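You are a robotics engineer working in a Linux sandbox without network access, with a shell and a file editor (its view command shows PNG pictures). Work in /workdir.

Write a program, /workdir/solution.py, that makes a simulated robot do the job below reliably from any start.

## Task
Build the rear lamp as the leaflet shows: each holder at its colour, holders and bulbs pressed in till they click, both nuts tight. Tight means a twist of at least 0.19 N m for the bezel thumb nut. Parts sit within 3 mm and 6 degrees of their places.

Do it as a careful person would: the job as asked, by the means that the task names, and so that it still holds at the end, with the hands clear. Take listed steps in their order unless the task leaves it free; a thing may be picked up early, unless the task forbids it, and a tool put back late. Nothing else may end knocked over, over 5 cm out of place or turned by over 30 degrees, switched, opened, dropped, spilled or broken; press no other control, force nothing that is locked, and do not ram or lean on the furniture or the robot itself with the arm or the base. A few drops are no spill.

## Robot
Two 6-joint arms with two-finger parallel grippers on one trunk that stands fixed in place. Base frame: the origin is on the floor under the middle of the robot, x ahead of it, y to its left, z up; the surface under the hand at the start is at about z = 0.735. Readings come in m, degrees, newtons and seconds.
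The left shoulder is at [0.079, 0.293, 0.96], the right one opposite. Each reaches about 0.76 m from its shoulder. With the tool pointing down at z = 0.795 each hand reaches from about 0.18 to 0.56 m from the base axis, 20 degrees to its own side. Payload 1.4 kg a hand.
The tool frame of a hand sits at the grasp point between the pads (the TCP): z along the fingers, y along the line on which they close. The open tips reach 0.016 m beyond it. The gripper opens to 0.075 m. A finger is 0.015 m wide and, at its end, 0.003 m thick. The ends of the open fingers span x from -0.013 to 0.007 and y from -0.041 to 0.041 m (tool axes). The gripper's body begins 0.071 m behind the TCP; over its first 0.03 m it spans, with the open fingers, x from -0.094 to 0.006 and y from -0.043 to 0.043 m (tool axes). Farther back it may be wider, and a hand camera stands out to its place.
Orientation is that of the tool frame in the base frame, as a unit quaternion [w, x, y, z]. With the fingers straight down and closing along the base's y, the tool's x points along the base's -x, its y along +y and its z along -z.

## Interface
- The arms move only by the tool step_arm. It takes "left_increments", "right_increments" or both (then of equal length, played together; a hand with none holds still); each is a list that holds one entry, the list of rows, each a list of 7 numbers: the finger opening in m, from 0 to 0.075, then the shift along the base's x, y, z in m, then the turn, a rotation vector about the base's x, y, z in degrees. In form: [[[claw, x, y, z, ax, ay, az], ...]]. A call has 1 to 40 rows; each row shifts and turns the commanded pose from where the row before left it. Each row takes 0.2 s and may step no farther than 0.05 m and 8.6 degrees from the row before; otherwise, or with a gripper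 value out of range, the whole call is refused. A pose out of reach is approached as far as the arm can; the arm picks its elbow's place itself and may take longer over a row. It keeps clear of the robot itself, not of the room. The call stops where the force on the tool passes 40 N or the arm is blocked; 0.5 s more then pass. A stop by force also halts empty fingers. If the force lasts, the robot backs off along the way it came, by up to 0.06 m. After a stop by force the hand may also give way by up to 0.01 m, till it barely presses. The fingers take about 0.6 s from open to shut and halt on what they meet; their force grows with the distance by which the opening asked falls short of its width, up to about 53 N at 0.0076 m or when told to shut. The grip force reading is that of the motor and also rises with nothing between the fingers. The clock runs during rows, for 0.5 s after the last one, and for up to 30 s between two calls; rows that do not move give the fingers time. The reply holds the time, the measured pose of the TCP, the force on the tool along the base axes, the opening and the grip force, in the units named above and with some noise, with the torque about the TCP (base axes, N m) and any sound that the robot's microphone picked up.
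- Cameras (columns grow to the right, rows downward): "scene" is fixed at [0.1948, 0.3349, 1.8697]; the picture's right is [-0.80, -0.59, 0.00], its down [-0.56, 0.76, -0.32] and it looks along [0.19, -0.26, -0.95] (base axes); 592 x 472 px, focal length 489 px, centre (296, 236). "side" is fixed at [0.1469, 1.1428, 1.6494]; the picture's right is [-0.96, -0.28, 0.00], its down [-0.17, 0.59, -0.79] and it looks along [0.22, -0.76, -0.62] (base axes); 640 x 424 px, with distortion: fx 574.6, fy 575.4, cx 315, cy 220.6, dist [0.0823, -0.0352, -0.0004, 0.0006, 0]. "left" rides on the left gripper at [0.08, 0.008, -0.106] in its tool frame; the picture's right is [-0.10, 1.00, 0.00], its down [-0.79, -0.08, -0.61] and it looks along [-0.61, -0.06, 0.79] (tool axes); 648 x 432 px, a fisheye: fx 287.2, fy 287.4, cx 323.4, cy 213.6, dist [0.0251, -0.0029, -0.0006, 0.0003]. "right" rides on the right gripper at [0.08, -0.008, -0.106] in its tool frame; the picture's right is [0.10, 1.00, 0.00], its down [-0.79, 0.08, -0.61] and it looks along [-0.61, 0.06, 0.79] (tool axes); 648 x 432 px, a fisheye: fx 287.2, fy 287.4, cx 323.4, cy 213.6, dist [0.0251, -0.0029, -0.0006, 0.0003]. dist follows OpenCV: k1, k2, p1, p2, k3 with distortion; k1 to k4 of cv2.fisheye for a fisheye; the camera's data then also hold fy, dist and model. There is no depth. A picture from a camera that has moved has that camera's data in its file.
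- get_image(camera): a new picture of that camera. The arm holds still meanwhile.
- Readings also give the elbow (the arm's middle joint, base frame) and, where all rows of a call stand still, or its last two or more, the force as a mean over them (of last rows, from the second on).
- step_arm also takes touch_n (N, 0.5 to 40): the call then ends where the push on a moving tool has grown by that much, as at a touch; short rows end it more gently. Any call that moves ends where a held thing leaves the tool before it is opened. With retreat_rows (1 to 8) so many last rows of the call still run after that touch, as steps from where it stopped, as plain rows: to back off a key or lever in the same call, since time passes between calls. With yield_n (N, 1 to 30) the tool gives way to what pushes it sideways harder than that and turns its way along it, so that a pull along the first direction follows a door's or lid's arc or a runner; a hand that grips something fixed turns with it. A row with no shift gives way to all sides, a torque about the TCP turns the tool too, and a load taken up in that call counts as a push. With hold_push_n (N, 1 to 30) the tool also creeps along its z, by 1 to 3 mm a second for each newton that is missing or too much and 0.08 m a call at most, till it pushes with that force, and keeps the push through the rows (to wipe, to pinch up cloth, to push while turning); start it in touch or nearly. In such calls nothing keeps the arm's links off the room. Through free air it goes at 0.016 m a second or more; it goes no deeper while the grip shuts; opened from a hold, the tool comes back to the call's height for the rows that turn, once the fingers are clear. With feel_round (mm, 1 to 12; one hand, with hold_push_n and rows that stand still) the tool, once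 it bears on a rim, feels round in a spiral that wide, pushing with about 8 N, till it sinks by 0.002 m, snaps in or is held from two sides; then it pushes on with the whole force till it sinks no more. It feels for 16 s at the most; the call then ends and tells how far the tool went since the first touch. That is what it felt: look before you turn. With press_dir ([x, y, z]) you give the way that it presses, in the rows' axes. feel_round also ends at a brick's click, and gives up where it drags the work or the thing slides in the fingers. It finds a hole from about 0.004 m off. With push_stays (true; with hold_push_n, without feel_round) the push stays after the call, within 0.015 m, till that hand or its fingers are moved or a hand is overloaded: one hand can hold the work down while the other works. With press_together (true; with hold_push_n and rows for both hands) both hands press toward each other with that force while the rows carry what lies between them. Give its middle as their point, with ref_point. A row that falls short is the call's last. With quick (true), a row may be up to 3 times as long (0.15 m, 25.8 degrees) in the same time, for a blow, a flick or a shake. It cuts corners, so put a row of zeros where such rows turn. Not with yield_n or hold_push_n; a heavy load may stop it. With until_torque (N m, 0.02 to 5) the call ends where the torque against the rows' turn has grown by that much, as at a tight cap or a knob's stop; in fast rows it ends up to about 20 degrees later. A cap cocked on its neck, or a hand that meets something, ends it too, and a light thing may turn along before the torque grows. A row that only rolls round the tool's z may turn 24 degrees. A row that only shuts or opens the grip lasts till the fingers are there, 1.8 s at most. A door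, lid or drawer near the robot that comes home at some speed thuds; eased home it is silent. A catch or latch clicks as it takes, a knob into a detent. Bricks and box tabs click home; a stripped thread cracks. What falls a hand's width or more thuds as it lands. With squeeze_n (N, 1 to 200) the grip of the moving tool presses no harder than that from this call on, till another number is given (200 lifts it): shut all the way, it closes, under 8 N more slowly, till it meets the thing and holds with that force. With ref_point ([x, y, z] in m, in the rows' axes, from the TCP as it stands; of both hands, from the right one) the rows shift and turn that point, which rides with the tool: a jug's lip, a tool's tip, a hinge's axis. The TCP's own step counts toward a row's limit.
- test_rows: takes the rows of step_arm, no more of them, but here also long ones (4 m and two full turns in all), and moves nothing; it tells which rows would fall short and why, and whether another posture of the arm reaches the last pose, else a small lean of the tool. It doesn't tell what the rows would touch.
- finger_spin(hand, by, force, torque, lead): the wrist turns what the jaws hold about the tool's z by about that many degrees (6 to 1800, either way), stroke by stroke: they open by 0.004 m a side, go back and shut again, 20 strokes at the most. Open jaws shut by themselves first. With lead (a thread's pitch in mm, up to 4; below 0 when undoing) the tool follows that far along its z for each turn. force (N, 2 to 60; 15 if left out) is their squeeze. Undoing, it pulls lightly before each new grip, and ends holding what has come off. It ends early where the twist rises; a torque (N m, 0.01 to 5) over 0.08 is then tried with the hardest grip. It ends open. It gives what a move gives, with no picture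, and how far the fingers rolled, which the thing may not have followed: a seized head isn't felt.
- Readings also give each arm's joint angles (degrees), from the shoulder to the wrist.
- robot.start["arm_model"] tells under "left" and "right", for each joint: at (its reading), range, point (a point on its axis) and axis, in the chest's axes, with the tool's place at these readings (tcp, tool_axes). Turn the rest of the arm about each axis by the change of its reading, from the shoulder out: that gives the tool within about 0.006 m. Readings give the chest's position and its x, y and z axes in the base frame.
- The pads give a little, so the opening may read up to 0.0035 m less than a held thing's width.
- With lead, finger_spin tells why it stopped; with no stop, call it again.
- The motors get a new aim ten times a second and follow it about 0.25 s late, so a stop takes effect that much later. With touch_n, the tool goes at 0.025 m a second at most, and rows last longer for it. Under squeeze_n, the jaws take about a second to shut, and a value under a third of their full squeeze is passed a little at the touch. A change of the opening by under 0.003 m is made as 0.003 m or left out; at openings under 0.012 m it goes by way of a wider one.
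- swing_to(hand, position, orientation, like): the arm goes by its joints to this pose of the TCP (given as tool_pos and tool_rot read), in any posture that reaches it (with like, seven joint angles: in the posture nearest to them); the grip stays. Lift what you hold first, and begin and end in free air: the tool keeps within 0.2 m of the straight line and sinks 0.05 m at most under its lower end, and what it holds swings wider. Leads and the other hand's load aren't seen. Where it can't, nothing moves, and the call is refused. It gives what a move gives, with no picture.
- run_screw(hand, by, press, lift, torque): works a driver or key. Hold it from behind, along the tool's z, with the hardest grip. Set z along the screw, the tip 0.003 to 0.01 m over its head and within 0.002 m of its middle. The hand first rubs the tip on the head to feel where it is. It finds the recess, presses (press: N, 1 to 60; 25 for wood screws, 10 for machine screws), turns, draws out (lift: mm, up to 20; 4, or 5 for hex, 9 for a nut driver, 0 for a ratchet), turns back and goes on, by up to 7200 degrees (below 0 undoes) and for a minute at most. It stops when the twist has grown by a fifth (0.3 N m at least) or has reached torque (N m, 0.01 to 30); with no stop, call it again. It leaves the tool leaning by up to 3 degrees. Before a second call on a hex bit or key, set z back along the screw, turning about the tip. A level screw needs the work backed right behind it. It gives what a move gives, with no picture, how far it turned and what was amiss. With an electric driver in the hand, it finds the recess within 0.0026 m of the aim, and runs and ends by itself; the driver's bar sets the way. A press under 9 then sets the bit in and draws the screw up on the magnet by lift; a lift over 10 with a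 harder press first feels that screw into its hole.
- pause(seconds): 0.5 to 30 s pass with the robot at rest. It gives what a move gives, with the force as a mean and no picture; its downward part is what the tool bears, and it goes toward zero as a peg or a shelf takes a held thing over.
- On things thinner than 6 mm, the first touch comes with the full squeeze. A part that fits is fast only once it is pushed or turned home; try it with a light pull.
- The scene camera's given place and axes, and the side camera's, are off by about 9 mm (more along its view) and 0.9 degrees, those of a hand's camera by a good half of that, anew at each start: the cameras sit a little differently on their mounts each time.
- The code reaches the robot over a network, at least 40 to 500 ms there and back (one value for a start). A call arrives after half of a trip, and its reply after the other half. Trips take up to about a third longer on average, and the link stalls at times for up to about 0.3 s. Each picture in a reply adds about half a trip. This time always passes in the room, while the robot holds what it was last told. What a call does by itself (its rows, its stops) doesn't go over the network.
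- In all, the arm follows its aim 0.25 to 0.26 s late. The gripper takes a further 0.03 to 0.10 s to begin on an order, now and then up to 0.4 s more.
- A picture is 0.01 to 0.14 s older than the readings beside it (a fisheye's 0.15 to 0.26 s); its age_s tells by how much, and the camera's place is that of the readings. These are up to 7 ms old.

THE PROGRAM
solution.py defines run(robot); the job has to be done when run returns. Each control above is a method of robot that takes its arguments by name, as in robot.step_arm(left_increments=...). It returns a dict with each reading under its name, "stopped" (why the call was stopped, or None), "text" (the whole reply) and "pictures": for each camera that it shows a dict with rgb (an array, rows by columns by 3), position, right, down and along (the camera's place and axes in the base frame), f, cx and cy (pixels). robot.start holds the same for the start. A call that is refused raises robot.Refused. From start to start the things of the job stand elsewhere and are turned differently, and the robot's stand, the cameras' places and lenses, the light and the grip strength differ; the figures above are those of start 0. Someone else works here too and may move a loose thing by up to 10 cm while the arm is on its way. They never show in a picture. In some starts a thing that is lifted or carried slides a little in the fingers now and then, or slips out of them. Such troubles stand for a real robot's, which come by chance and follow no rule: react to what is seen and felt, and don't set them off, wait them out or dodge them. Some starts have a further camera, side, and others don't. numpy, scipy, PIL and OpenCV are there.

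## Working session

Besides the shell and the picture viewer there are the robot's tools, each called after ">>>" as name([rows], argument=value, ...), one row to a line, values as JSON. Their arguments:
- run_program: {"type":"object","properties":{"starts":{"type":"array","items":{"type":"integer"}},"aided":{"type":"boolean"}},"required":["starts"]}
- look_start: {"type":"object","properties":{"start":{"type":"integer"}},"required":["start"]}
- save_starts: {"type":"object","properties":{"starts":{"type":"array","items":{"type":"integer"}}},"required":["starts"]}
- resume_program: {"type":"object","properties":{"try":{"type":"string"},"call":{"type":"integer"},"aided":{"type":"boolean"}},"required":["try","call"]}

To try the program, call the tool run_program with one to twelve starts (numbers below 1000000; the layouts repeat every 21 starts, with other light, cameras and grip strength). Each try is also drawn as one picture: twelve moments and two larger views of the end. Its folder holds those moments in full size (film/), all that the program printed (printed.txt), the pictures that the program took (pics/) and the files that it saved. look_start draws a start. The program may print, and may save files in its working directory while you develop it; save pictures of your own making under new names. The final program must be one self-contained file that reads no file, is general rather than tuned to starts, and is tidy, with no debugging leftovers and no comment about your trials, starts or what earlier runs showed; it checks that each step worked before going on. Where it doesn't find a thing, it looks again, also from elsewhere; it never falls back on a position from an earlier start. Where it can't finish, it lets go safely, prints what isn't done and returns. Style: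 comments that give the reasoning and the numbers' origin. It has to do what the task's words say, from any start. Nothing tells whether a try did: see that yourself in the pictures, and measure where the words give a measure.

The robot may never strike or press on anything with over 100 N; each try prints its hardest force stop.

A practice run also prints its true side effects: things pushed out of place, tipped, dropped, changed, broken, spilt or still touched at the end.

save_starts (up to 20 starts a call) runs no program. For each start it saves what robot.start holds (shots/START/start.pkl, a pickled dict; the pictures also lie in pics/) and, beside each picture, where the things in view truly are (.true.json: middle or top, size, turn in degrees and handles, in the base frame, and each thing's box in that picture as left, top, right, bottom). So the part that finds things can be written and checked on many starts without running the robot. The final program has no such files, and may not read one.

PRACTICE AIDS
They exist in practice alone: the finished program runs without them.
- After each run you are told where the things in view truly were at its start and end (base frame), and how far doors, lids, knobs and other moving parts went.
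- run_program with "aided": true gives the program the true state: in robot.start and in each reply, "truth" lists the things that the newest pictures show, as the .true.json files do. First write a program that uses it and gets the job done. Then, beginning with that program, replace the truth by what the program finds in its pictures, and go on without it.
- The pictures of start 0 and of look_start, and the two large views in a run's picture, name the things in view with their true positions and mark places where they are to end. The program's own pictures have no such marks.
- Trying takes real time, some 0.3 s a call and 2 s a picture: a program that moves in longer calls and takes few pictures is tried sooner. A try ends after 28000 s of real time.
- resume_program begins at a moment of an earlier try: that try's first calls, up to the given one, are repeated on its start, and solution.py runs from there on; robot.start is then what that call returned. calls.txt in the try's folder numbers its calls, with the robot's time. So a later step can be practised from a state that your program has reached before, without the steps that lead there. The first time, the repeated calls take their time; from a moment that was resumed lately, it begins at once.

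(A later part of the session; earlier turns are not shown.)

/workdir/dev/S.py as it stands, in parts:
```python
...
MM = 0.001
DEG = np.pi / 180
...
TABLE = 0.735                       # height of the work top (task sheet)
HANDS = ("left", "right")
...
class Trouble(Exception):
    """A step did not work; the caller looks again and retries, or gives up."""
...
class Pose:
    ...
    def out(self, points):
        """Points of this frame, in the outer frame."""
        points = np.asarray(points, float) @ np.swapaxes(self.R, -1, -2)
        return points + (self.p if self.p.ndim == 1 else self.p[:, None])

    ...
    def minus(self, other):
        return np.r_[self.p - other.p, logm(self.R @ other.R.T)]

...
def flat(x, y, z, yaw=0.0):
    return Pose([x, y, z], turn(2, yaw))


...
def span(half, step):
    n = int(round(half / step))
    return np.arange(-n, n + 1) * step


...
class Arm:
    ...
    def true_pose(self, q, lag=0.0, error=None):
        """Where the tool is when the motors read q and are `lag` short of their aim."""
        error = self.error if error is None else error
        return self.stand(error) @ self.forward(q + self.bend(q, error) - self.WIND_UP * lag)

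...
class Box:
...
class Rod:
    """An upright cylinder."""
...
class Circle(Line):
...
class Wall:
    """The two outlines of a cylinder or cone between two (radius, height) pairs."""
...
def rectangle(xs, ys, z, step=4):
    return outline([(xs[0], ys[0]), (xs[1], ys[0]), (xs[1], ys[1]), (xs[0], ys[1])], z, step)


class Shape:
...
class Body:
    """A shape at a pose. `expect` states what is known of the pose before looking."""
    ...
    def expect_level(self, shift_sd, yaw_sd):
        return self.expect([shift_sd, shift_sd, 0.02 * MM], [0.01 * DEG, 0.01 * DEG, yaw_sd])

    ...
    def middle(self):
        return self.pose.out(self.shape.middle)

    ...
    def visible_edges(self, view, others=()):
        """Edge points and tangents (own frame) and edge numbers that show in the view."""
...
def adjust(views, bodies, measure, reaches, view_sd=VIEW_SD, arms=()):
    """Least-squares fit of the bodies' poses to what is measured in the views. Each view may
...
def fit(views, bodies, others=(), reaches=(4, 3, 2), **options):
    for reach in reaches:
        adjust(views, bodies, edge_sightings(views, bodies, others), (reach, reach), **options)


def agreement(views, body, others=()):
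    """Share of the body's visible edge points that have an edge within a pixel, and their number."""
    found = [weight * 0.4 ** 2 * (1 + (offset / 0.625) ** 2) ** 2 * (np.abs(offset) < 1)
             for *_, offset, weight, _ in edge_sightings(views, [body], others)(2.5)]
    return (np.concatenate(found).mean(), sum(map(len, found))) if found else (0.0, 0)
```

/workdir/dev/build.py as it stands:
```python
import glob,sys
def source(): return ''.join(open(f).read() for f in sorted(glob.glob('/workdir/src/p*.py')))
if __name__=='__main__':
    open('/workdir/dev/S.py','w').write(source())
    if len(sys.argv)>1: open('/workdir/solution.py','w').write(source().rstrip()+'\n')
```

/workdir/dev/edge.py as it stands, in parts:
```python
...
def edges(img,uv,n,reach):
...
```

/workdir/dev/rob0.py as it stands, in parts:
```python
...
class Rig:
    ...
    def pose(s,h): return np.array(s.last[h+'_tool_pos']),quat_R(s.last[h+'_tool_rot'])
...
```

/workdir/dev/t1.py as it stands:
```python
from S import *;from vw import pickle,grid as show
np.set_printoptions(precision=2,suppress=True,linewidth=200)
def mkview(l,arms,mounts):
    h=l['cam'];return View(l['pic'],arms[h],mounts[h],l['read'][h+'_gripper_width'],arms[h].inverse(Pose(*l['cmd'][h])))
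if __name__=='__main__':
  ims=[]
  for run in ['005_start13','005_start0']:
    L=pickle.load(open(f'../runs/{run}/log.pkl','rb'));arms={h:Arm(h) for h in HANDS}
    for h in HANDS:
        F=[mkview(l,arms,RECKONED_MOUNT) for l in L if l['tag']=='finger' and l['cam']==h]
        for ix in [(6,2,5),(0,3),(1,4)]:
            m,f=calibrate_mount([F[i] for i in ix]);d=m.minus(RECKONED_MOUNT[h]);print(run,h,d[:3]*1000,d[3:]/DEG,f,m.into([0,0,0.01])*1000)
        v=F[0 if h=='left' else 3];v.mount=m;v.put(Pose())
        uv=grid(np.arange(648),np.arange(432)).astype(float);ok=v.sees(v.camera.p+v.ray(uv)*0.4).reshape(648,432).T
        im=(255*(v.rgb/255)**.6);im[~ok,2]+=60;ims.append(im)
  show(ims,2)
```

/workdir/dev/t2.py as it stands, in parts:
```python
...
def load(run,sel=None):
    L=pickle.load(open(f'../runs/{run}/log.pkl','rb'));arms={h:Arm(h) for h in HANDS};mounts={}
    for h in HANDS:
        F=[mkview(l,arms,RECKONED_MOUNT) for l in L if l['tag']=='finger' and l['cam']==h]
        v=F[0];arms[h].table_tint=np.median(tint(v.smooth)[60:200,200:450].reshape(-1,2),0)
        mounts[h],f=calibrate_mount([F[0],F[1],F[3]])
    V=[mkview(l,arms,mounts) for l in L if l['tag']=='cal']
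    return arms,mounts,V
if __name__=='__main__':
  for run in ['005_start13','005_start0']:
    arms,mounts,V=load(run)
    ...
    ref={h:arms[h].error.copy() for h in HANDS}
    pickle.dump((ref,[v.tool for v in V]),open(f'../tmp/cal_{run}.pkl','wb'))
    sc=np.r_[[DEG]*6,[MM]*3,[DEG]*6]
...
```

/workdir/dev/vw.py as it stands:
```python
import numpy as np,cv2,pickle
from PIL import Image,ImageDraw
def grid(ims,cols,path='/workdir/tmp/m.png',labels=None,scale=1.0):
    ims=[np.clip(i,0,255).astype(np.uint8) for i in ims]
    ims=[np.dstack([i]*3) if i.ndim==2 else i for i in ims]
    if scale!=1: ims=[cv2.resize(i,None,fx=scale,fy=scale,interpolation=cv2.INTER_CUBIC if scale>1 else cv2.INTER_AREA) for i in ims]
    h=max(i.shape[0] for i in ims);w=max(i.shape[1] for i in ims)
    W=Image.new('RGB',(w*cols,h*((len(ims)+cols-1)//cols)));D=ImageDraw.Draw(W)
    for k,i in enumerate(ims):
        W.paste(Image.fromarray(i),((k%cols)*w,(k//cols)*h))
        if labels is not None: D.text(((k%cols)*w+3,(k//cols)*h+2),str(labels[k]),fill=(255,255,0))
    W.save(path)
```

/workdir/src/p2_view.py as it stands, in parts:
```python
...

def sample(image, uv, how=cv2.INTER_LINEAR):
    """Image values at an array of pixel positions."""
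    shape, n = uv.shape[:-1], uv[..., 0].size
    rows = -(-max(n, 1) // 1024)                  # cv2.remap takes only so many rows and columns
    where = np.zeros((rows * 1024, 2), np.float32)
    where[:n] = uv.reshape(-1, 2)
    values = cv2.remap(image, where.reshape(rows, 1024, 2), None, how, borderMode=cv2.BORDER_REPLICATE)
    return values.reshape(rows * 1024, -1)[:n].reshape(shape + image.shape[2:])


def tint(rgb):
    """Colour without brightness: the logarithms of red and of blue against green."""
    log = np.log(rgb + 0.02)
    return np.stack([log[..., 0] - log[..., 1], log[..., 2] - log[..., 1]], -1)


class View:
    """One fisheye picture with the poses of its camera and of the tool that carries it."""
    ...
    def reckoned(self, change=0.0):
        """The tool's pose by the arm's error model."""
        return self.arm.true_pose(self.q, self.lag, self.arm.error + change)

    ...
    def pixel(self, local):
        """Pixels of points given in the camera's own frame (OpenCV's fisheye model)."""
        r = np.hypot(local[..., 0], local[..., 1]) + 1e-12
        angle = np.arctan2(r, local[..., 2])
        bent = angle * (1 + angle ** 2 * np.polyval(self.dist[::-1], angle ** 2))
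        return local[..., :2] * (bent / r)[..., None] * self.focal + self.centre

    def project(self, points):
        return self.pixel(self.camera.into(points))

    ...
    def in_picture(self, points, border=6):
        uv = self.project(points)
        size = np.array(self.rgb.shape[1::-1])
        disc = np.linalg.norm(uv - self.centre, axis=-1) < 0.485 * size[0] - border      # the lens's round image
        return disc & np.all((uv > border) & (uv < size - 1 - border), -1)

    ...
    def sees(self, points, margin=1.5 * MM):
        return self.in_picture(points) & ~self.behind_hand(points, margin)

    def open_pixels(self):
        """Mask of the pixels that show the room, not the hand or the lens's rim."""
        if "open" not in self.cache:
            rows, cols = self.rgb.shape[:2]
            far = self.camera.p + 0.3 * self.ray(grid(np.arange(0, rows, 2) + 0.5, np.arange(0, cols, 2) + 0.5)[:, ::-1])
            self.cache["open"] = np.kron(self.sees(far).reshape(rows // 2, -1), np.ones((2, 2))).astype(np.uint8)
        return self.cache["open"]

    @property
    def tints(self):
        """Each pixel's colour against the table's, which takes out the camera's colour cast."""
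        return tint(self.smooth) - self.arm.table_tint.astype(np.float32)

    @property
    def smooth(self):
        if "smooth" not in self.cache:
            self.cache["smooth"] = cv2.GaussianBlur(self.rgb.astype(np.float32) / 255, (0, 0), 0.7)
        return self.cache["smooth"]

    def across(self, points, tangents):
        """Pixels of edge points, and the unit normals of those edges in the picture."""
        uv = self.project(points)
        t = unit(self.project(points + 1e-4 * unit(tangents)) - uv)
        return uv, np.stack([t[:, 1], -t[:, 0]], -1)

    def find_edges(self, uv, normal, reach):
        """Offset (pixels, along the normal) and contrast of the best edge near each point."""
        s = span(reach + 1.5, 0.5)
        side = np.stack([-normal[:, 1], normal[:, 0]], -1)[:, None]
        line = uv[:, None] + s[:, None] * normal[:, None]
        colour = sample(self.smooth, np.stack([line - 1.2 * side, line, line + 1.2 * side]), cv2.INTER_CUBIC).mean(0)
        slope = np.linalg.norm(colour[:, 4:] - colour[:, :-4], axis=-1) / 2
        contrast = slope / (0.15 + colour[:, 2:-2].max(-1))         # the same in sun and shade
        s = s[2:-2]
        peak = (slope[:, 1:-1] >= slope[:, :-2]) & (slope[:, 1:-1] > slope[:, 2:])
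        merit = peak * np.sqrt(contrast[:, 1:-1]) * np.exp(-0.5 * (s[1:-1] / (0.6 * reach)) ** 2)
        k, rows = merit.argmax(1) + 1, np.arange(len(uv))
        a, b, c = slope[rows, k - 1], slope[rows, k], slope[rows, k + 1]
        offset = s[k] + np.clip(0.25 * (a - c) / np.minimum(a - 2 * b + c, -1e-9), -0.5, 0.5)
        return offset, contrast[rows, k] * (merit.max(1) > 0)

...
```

View /workdir/tmp/m.png

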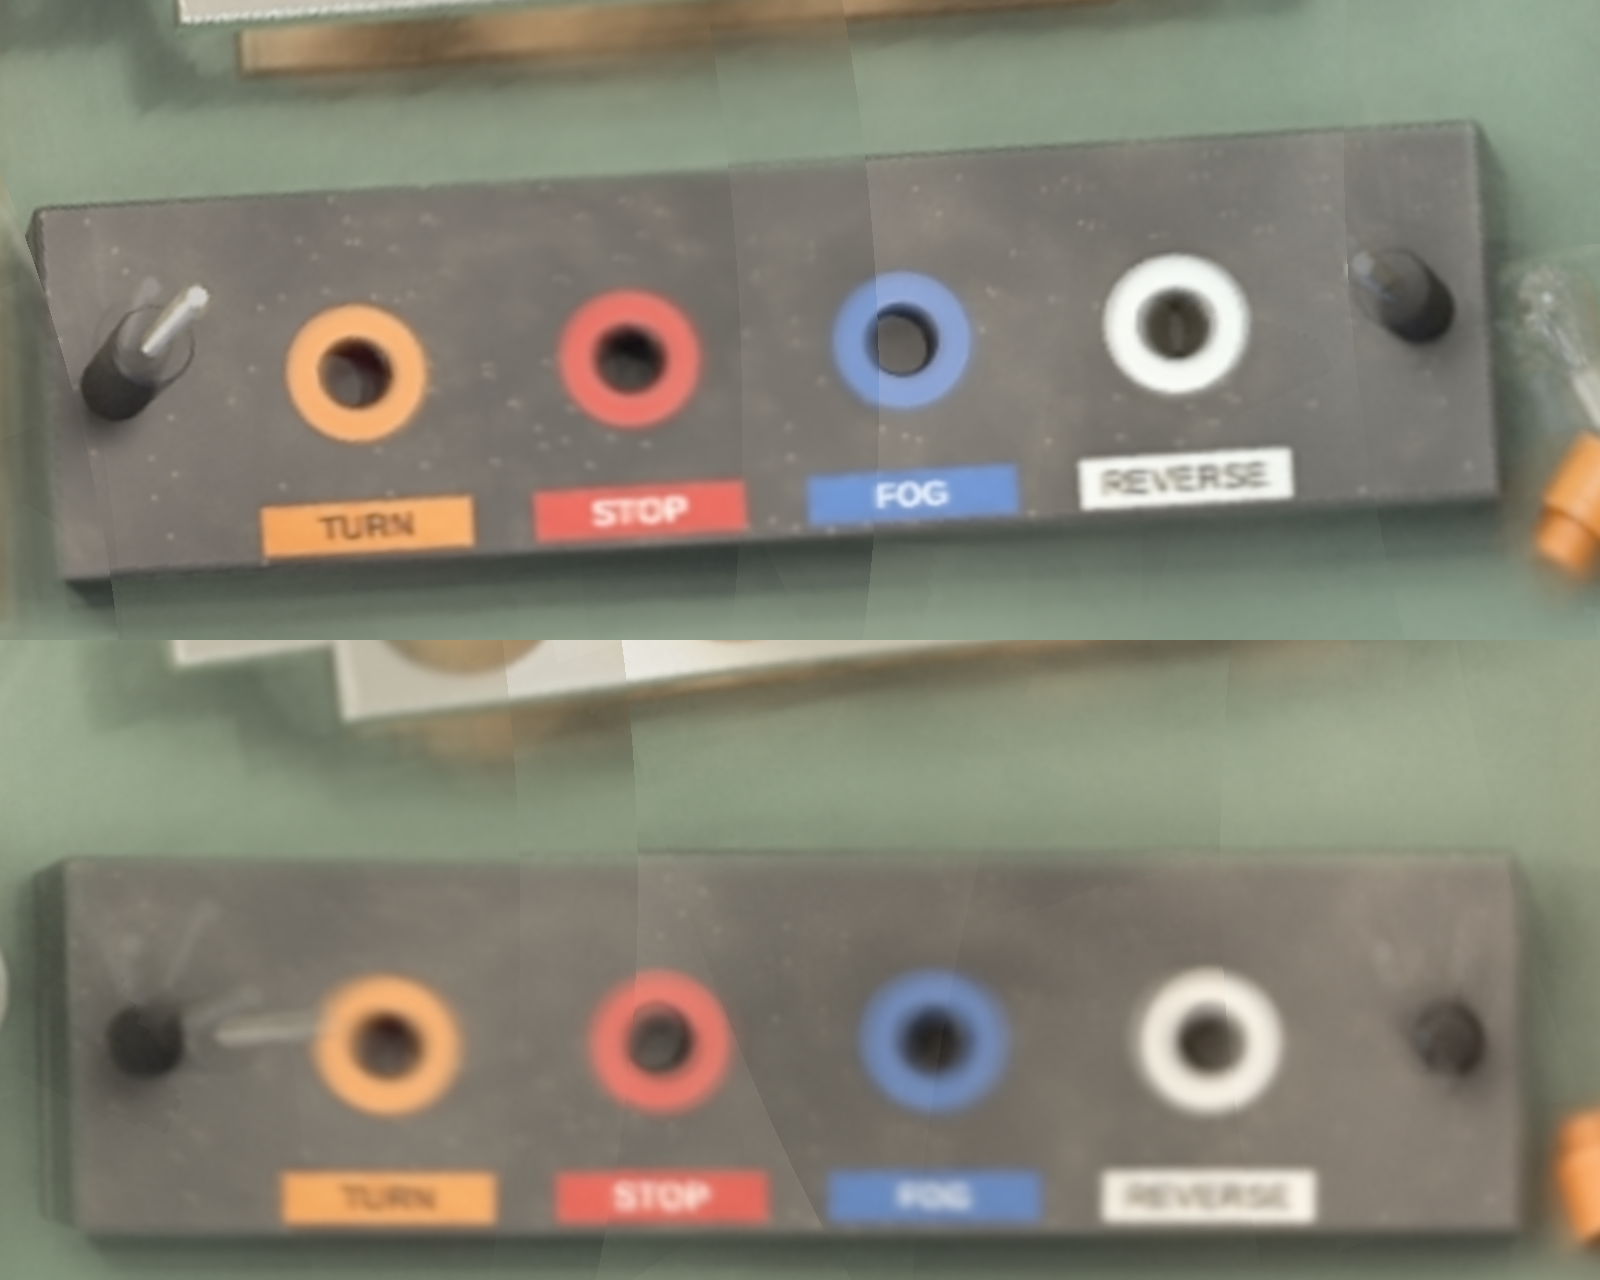

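```bash
cd /workdir/dev; cat > t4.py <<'EOF'
from t2 import *
for run,c,yaw in [('005_start13',(0.5,0.088),-87),('005_start0',(0.4295,0.0155),-90)]:
    arms,m,V=load(run);ref,T=pickle.load(open(f'../tmp/cal_{run}.pkl','rb'))
    for v,t in zip(V,T): v.put(t)
    if run.endswith('13'): c=(0.511+0.08-347*.00025,0.08+0.2-766*.00025)
    else: c=(0.45+0.08-402*.00025,0.015+0.2-797*.00025)
    H=flat(*c,0.75,yaw*DEG)
    ang=np.linspace(0,6.28,20)
    for h in HANDS:
      for name,P in [(n,np.c_[x+.013*np.cos(ang),.013*np.sin(ang),0*ang]) for n,x in zip('orbw',[-.102,-.034,.034,.102])]+[('plate',np.c_[np.linspace(-.14,.14,20),.03+0*ang,0*ang]),('table',np.c_[np.linspace(-.14,.14,20),-.1+0*ang,0*ang-.015])]:
        P=H.out(P);o=[]
        for v in V:
            if v.arm.hand==h and v.sees(P).all(): 
                uv=v.project(P);o.append([*np.median(sample(v.tints,uv),0),np.median(sample(v.smooth,uv).max(-1))])
        print(run,h,name,np.percentile(o,[5,50,95],axis=0).T.tolist().__repr__()[:0],np.percentile(o,[5,50,95],axis=0).T.ravel())
EOF
python3 t4.py
python3 - <<'EOF'
import pickle,numpy as np,sys
sys.path.insert(0,'/workdir/dev')
from vw import *
ims=[pickle.load(open(f'/workdir/shots/{s}/start.pkl','rb'))['pictures']['left']['rgb'] for s in range(40)]
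grid(ims,8,scale=0.33,labels=range(40))
EOF
```

```text
005_start13 left o  [ 0.5   0.55  0.6  -0.4  -0.33 -0.24  0.8   0.96  0.99]
005_start13 left r  [0.94 1.04 1.09 0.04 0.06 0.07 0.75 0.88 0.93]
005_start13 left b  [-0.19 -0.15 -0.11  0.56  0.59  0.62  0.63  0.72  0.77]
005_start13 left w  [0.13 0.14 0.15 0.14 0.16 0.17 0.86 0.97 1.  ]
005_start13 left plate  [0.19 0.19 0.2  0.1  0.11 0.11 0.31 0.33 0.37]
005_start13 left table  [-0.01  0.    0.01 -0.   -0.    0.    0.51  0.55  0.59]
005_start13 right o  [ 0.46  0.55  0.58 -0.39 -0.34 -0.21  0.6   0.75  0.83]
005_start13 right r  [0.83 1.   1.04 0.05 0.06 0.07 0.57 0.67 0.77]
005_start13 right b  [-0.15 -0.13 -0.08  0.53  0.58  0.59  0.56  0.67  0.73]
005_start13 right w  [0.13 0.14 0.14 0.16 0.17 0.17 0.79 0.89 0.97]
005_start13 right plate  [0.19 0.19 0.19 0.09 0.11 0.11 0.3  0.32 0.33]
005_start13 right table  [-0.    0.    0.01  0.01  0.01  0.02  0.53  0.58  0.6 ]
005_start0 left o  [ 0.5   0.57  0.61 -0.41 -0.31 -0.17  0.6   0.9   0.95]
005_start0 left r  [0.92 1.02 1.1  0.05 0.07 0.08 0.55 0.79 0.88]
005_start0 left b  [-0.2  -0.15 -0.08  0.55  0.61  0.67  0.41  0.57  0.7 ]
005_start0 left w  [0.15 0.16 0.18 0.12 0.15 0.16 0.57 0.84 0.96]
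005_start0 left plate  [0.19 0.2  0.2  0.1  0.11 0.11 0.26 0.31 0.35]
005_start0 left table  [-0.01  0.    0.01 -0.   -0.    0.01  0.48  0.52  0.55]
005_start0 right o  [ 0.51  0.55  0.57 -0.37 -0.35 -0.25  0.67  0.79  0.96]
005_start0 right r  [0.78 0.98 1.03 0.05 0.06 0.08 0.63 0.77 0.95]
005_start0 right b  [-0.14 -0.12 -0.06  0.53  0.56  0.59  0.51  0.6   0.77]
005_start0 right w  [0.09 0.13 0.16 0.14 0.18 0.2  0.73 0.92 1.  ]
005_start0 right plate  [0.18 0.19 0.19 0.09 0.1  0.11 0.35 0.35 0.35]
005_start0 right table  [0.   0.01 0.02 0.01 0.02 0.02 0.57 0.59 0.61]
```

View /workdir/tmp/m.png

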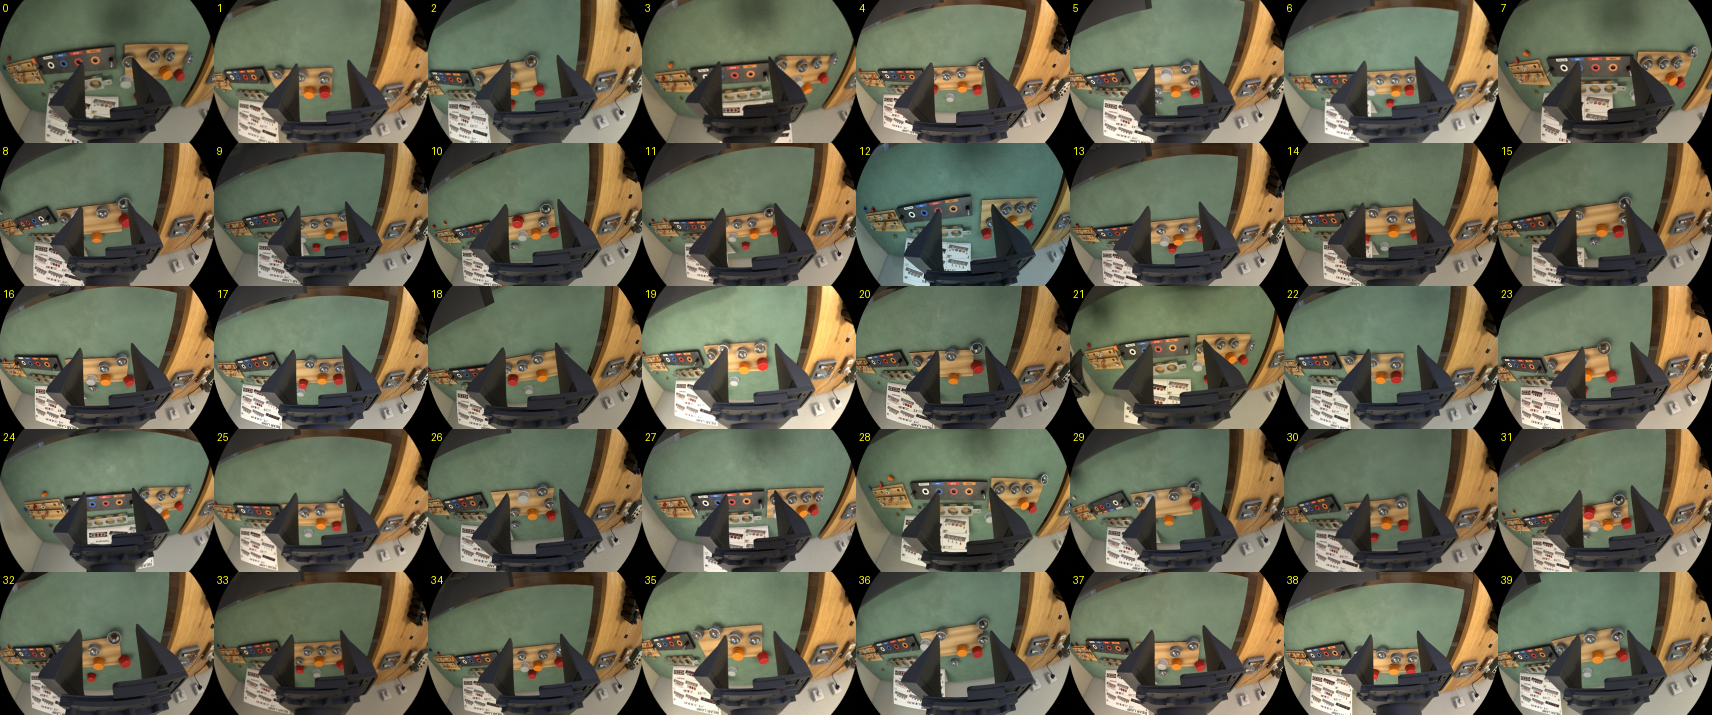

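```bash
cd /workdir; cat > src/p4_parts.py <<'EOF'
# ----------------------------------------------------------------------------------------------
# The lamp's parts and the furniture of the job. All sizes were measured from hand-camera
# pictures; each frame has its origin on the underside, in the middle.
# ----------------------------------------------------------------------------------------------

SOCKETS = {"orange": -102, "red": -34, "blue": 34, "white": 102}      # along the housing
STUDS = (-162, 162)
DECK, POST_TOP, STUD_TOP = 15, 45, 72

HOUSING = Shape(
    [Box((-180, 180), (-48, 48), (0, DECK))] + [Rod(r, (DECK, top), x) for x in STUDS for r, top in ((9, POST_TOP), (3, STUD_TOP))],
    rectangle((-179, 179), (-47, 47), DECK, 6)
    + [Circle(r, DECK, x) for x in SOCKETS.values() for r in (17, 9)]
    + [line for x in SOCKETS.values() for line in rectangle((x - 26, x + 26), (-44.5, -32), DECK)]
    + [Wall((r, low), (r, top), x) for x in STUDS for r, low, top in ((9, DECK, POST_TOP), (3, POST_TOP, STUD_TOP))],
    holes=[Rod(9, (3, 30), x) for x in SOCKETS.values()])


EOF
cat > src/p5_find.py <<'EOF'
# ----------------------------------------------------------------------------------------------
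# Finding things
# ----------------------------------------------------------------------------------------------

# Colours against the table's, as View.colours gives them, with their spread.
COLOURS = {"orange": ((0.55, -0.34, 0.4), (0.12, 0.14, 0.5)),
           "red": ((1.0, 0.06, 0.3), (0.25, 0.1, 0.6)),
           "blue": ((-0.14, 0.58, 0.1), (0.12, 0.15, 0.6)),
           "white": ((0.14, 0.16, 0.55), (0.08, 0.08, 0.25)),
           "deck": ((0.19, 0.11, -0.6), (0.1, 0.1, 0.3))}


def likeness(colours, name):
    mean, sd = COLOURS[name]
    return np.exp(-0.5 * np.sum(((colours - np.float32(mean)) / np.float32(sd)) ** 2, -1))


def ring_mean(image, inner, outer):
    """The mean of an image over a ring round each pixel."""
    r = np.hypot(*np.meshgrid(span(outer, 1), span(outer, 1)))
    ring = np.float32((r >= inner) & (r <= outer))
    return cv2.filter2D(np.float32(image), -1, ring / ring.sum(), borderType=cv2.BORDER_CONSTANT)


def find_rings(view):
    """Rough places of the sockets' coloured rings on the dark deck, from one picture."""
    cell, eye = 1.5 * MM, view.camera.p
    cells = span(0.3, cell)
    plane = grid(eye[0] + cells, eye[1] + cells, [TABLE + DECK * MM]).reshape(len(cells), len(cells), 3)
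    uv = view.project(plane)
    colours, shown = sample(view.colours, uv), sample(view.open_pixels(), uv, cv2.INTER_NEAREST)
    dark = shown * (colours[..., 2] < cv2.dilate(colours[..., 2] * shown, np.ones((21, 21))) - 0.3)
    setting = ring_mean(dark, 14, 18) * ring_mean(dark, 0, 4) * (ring_mean(shown, 0, 13) > 0.98)
    rings = {}
    for name in SOCKETS:
        score = ring_mean(likeness(colours, name), 6.5, 10.5) * setting
        if score.max() > 0.2:
            rings[name] = plane.reshape(-1, 3)[score.argmax()]
    spaced = lambda a, b: abs(np.linalg.norm(rings[a] - rings[b]) / abs(SOCKETS[a] - SOCKETS[b]) / MM - 1) < 0.2
    return {a: place for a, place in rings.items() if any(spaced(a, b) for b in rings if b != a)}


def calibrate_on_housing(views):
    """Finds the housing, and with it the arms' errors: first from the rings, then from all edges."""
    rings = [find_rings(view) for view in views]
    places = {name: [r[name] for r in rings if name in r] for name in SOCKETS}
    if min(map(len, places.values())) < 2:
        raise Trouble("the housing's four sockets are not in sight")
    row = np.array([np.median(p, 0) for p in places.values()])
    along = row[-1] - row[0]
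    housing = Body(HOUSING, flat(*row.mean(0)[:2], TABLE, np.arctan2(along[1], along[0]))).expect_level(0.05, 20 * DEG)
    sightings = [(view, np.repeat([[SOCKETS[name] * MM, 0, DECK * MM] for name in r], 2, 0),
                  np.repeat(view.project(np.array(list(r.values()))), 2, 0), np.tile(np.eye(2), (len(r), 1)))
                 for view, r in zip(views, rings) if r]

    def measure(reach):
        for view, local, seen, normal in sightings:
            points = housing.pose.out(local)
            uv = view.project(points)
            offset = np.sum((seen - uv) * normal, 1)
            yield view, housing, points, uv, normal, offset, 1 / (1 + (offset / reach) ** 2) ** 2, np.arange(len(uv))

    views = [s[0] for s in sightings]
    arms = list({view.arm.hand: view.arm for view in views}.values())
    adjust(views, [housing], measure, (80, 40, 20, 10, 5, 3), arms=arms)
    fit(views, [housing], arms=arms)
    return housing


EOF
python3 - <<'EOF'
p='/workdir/src/p2_view.py';s=open(p).read()
a=s.index('    @property\n    def tints');b=s.index('    @property\n    def smooth')
s=s[:a]+'''    @property
    def colours(self):
        """Each pixel's tint and (logarithm of) brightness against the table's, which takes out
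        the camera's colour cast and exposure."""
        if "colours" not in self.cache:
            tints, light = tint(self.smooth) - np.float32(self.arm.table_tint), np.log(self.smooth.max(-1) + 0.02)
            table = (np.linalg.norm(tints, axis=-1) < 0.06) & (self.open_pixels() > 0)
            self.cache["colours"] = np.dstack([tints, light - np.median(light[table] if table.sum() > 500 else light)])
        return self.cache["colours"]

'''+s[b:]
s=s.replace('''        colour = sample(self.smooth, np.stack([line - 1.2 * side, line, line + 1.2 * side]), cv2.INTER_CUBIC).mean(0)
        slope = np.linalg.norm(colour[:, 4:] - colour[:, :-4], axis=-1) / 2
        contrast = slope / (0.15 + colour[:, 2:-2].max(-1))         # the same in sun and shade
''','''        colour = sample(self.linear, np.stack([line - 1.2 * side, line, line + 1.2 * side]), cv2.INTER_CUBIC).mean(0)
        slope = np.linalg.norm(colour[:, 4:] - colour[:, :-4], axis=-1) / 2
        contrast = slope / (0.1 + GAMMA * colour[:, 2:-2].max(-1))         # the same in sun and shade
''')
s=s.replace('''    def across(''','''    @property
    def linear(self):
        """The picture in units of light, where blur does not shift an edge."""
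        if "linear" not in self.cache:
            self.cache["linear"] = cv2.GaussianBlur((self.rgb.astype(np.float32) / 255) ** GAMMA, (0, 0), 0.7)
        return self.cache["linear"]

    def across(''')
s=s.replace("def sample(","GAMMA = 2.2\n\n\ndef sample(",1)
open(p,'w').write(s)
EOF
cd dev; python3 build.py; cat > t5.py <<'EOF'
from t2 import *
def draw(v,bodies,others=(),scale=1,crop=None,gam=0.7):
    im=(255*(v.rgb/255)**gam).astype(np.uint8);o=np.zeros(2)
    if crop is not None:
        c=v.project(crop[0]);o=np.round(c-crop[1]).astype(int)
        im=cv2.warpAffine(im,np.float32([[1,0,-o[0]],[0,1,-o[1]]]),(2*crop[1],2*crop[1]))
    im=cv2.resize(im,None,fx=scale,fy=scale,interpolation=cv2.INTER_CUBIC)
    for b in bodies:
        l,t,n=b.visible_edges(v,[*bodies,*others])
        for u in (v.project(b.pose.out(l))-o+0.5)*scale-0.5: cv2.circle(im,(int(u[0]*8),int(u[1]*8)),8 if scale>1.5 else 4,(255,0,255),-1,cv2.LINE_AA,3)
    return im
sc=np.r_[[DEG]*6,[MM]*3,[DEG]*6];s6=np.r_[[MM]*3,[DEG]*3]
if __name__=='__main__':
  ims=[]
  for run in ['005_start13','005_start0']:
    arms,mounts,V=load(run)
    t=time.time();H=calibrate_on_housing(V);print(H.pose.p,H.pose.yaw/DEG,time.time()-t,agreement(V,H))
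    for h in HANDS: print(h,arms[h].error/sc)
    U=[v for v in V if len(find_rings(v))];print(len(U))
    res=np.array([v.tool.minus(v.reckoned()) for v in U])/s6;print('res sd',res.std(0))
    ims+=[draw(v,[H]) for v in U[::len(U)//2][:2]]
    for k in range(3):
        a2,m2,V2=load(run);S=V2[k*10:k*10+10]+V2[30+k*10:40+k*10]
        t=time.time();H2=calibrate_on_housing(S);print(H2.pose.p,time.time()-t,[len(find_rings(v)) for v in S])
        for h in HANDS:
            d=np.array([a2[h].true_pose(v.q,v.lag).minus(v.reckoned()) for v in V if v.arm.hand==h])/s6
            print('  ',h,'mean',d.mean(0),'sd',d.std(0))
  show(ims,2)
EOF
python3 t5.py
```

```text
[0.51 0.09 0.74] -86.88399312972832 7.901446104049683 (np.float64(0.7832189346832559), 16543)
left [-0.11  0.8   0.24  0.96  2.88 -0.51  3.78 -1.   -1.44 -0.27 -0.8   0.07  0.02  0.28  0.3 ]
right [ 0.68  0.26  0.5  -3.33  0.98  2.45 -4.03  0.46 -0.76  0.25 -0.89  0.06  0.12  0.35  0.23]
33
res sd [0.42 0.52 0.37 0.11 0.09 0.11]
[0.51 0.09 0.73] 2.568920612335205 [0, 3, 0, 2, 0, 4, 3, 0, 2, 0, 2, 2, 0, 2, 3, 0, 3, 0, 0, 0]
   left mean [-0.6  -0.73  0.96  0.04 -0.32  0.48] sd [0.8  0.37 1.9  0.2  0.31 0.05]
   right mean [ 1.15 -0.8   0.42 -0.07  0.12  0.43] sd [0.28 0.49 0.38 0.14 0.13 0.02]
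[0.51 0.09 0.74] 2.4276180267333984 [4, 4, 4, 3, 4, 4, 0, 0, 3, 0, 2, 0, 2, 0, 3, 0, 0, 3, 0, 0]
   left mean [0.88 1.04 0.26 0.09 0.06 0.02] sd [0.52 0.22 0.35 0.12 0.06 0.01]
   right mean [ 0.91  0.22 -0.27  0.03 -0.04  0.04] sd [0.35 0.73 0.38 0.13 0.1  0.03]
[0.51 0.09 0.74] 2.530068874359131 [4, 0, 3, 2, 0, 3, 0, 2, 2, 3, 4, 0, 2, 2, 0, 2, 0, 0, 3, 0]
   left mean [-1.52 -1.15 -0.38 -0.01  0.06  0.28] sd [0.54 0.37 0.39 0.05 0.07 0.02]
   right mean [ 0.43 -0.43  0.62 -0.13  0.13  0.15] sd [0.91 0.55 0.57 0.09 0.1  0.01]
[0.44 0.02 0.74] -89.9669010229002 7.654954195022583 (np.float64(0.7699109231834039), 18393)
left [ 0.64  0.45 -0.02  3.07 -2.04 -0.4   1.21  2.84 -6.1  -0.09 -0.68  0.07  0.03  0.24  0.1 ]
right [-0.51  0.55 -0.08  2.51  2.09 -0.37 -0.76 -3.05 -7.76  0.28 -0.99  0.06  0.04  0.32  0.27]
35
res sd [0.6  0.73 0.35 0.11 0.1  0.11]
[0.44 0.02 0.74] 2.549473524093628 [0, 2, 0, 2, 0, 4, 3, 2, 3, 0, 3, 3, 0, 3, 3, 3, 2, 0, 0, 0]
   left mean [-0.89 -0.68 -0.19  0.   -0.15 -0.11] sd [0.2  0.14 0.26 0.09 0.05 0.  ]
   right mean [-0.93  0.31  0.18  0.    0.14 -0.12] sd [0.51 0.41 0.21 0.03 0.03 0.01]
[0.44 0.02 0.74] 2.497498035430908 [4, 3, 4, 2, 4, 2, 3, 0, 3, 0, 0, 0, 3, 0, 3, 2, 0, 3, 0, 0]
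   left mean [ 1.16  1.41 -0.23 -0.04  0.1   0.04] sd [0.14 0.32 0.29 0.06 0.03 0.01]
   right mean [ 0.99 -0.19 -0.32  0.01 -0.21  0.09] sd [0.73 0.8  0.49 0.18 0.14 0.04]
[0.44 0.01 0.74] 2.423135280609131 [4, 0, 2, 3, 0, 3, 0, 0, 3, 0, 4, 0, 3, 3, 0, 2, 0, 0, 2, 2]
   left mean [0.13 0.51 0.3  0.2  0.15 0.03] sd [0.37 0.33 0.49 0.11 0.11 0.04]
   right mean [-0.27 -0.27 -0.01 -0.06 -0.04 -0.02] sd [0.23 0.08 0.31 0.07 0.07 0.01]
```

View /workdir/tmp/m.png

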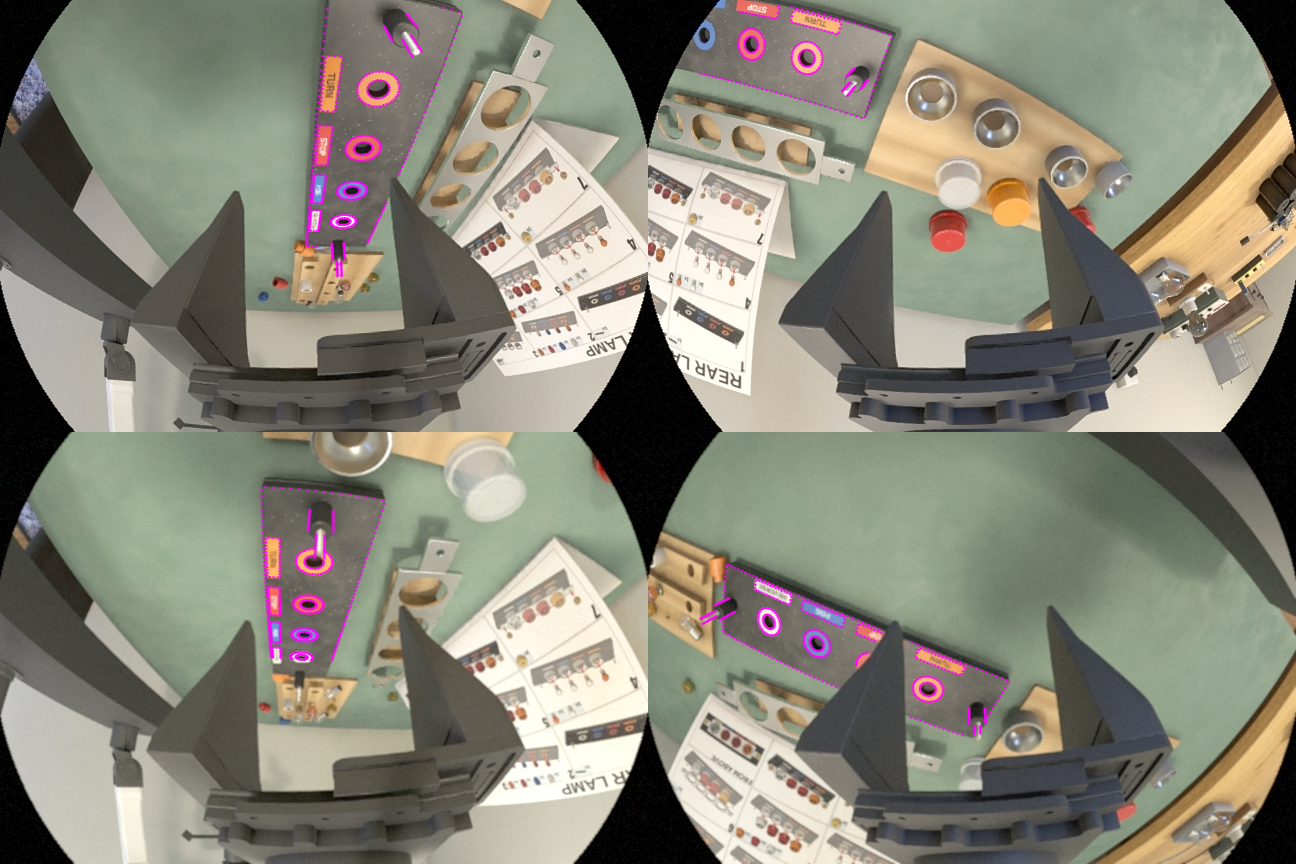

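```bash
cd /workdir/dev; cat > t6.py <<'EOF'
from t5 import *
def fused(V,x0,x1,y0,y1,z,res,pw=8,gam=0.7):
    xs=np.arange(x1,x0,-res);ys=np.arange(y1,y0,-res)
    P=grid(xs,ys,[z]).reshape(len(xs),len(ys),3);acc=0;W=1e-9
    for v in V:
        if np.hypot(np.clip(v.camera.p[0],x0,x1)-v.camera.p[0],np.clip(v.camera.p[1],y0,y1)-v.camera.p[1])>0.25: continue
        uv=v.project(P);ok=sample(v.open_pixels(),uv,cv2.INTER_NEAREST)*v.in_picture(P)
        w=ok*np.linalg.norm(P-v.camera.p,axis=-1)**-float(pw)
        acc=acc+sample(v.rgb.astype(np.float32),uv,cv2.INTER_CUBIC)*w[...,None];W=W+w
    return 255*(np.clip(acc/W[...,None],0,255)/255)**gam
def cal(run):
    arms,mounts,V=load(run);H=calibrate_on_housing(V)
    for v in V:
        if not find_rings(v): v.put(v.reckoned())
    return arms,mounts,V,H
if __name__=='__main__':
  ims=[]
  for run in ['005_start13','005_start0']:
    arms,mounts,V,H=cal(run)
    ims.append(fused(V,0.33,0.78,-0.6,0.68,0.744,0.0008,4))
  show(ims,1)
EOF
python3 t6.py
```

```text
(no output)
```

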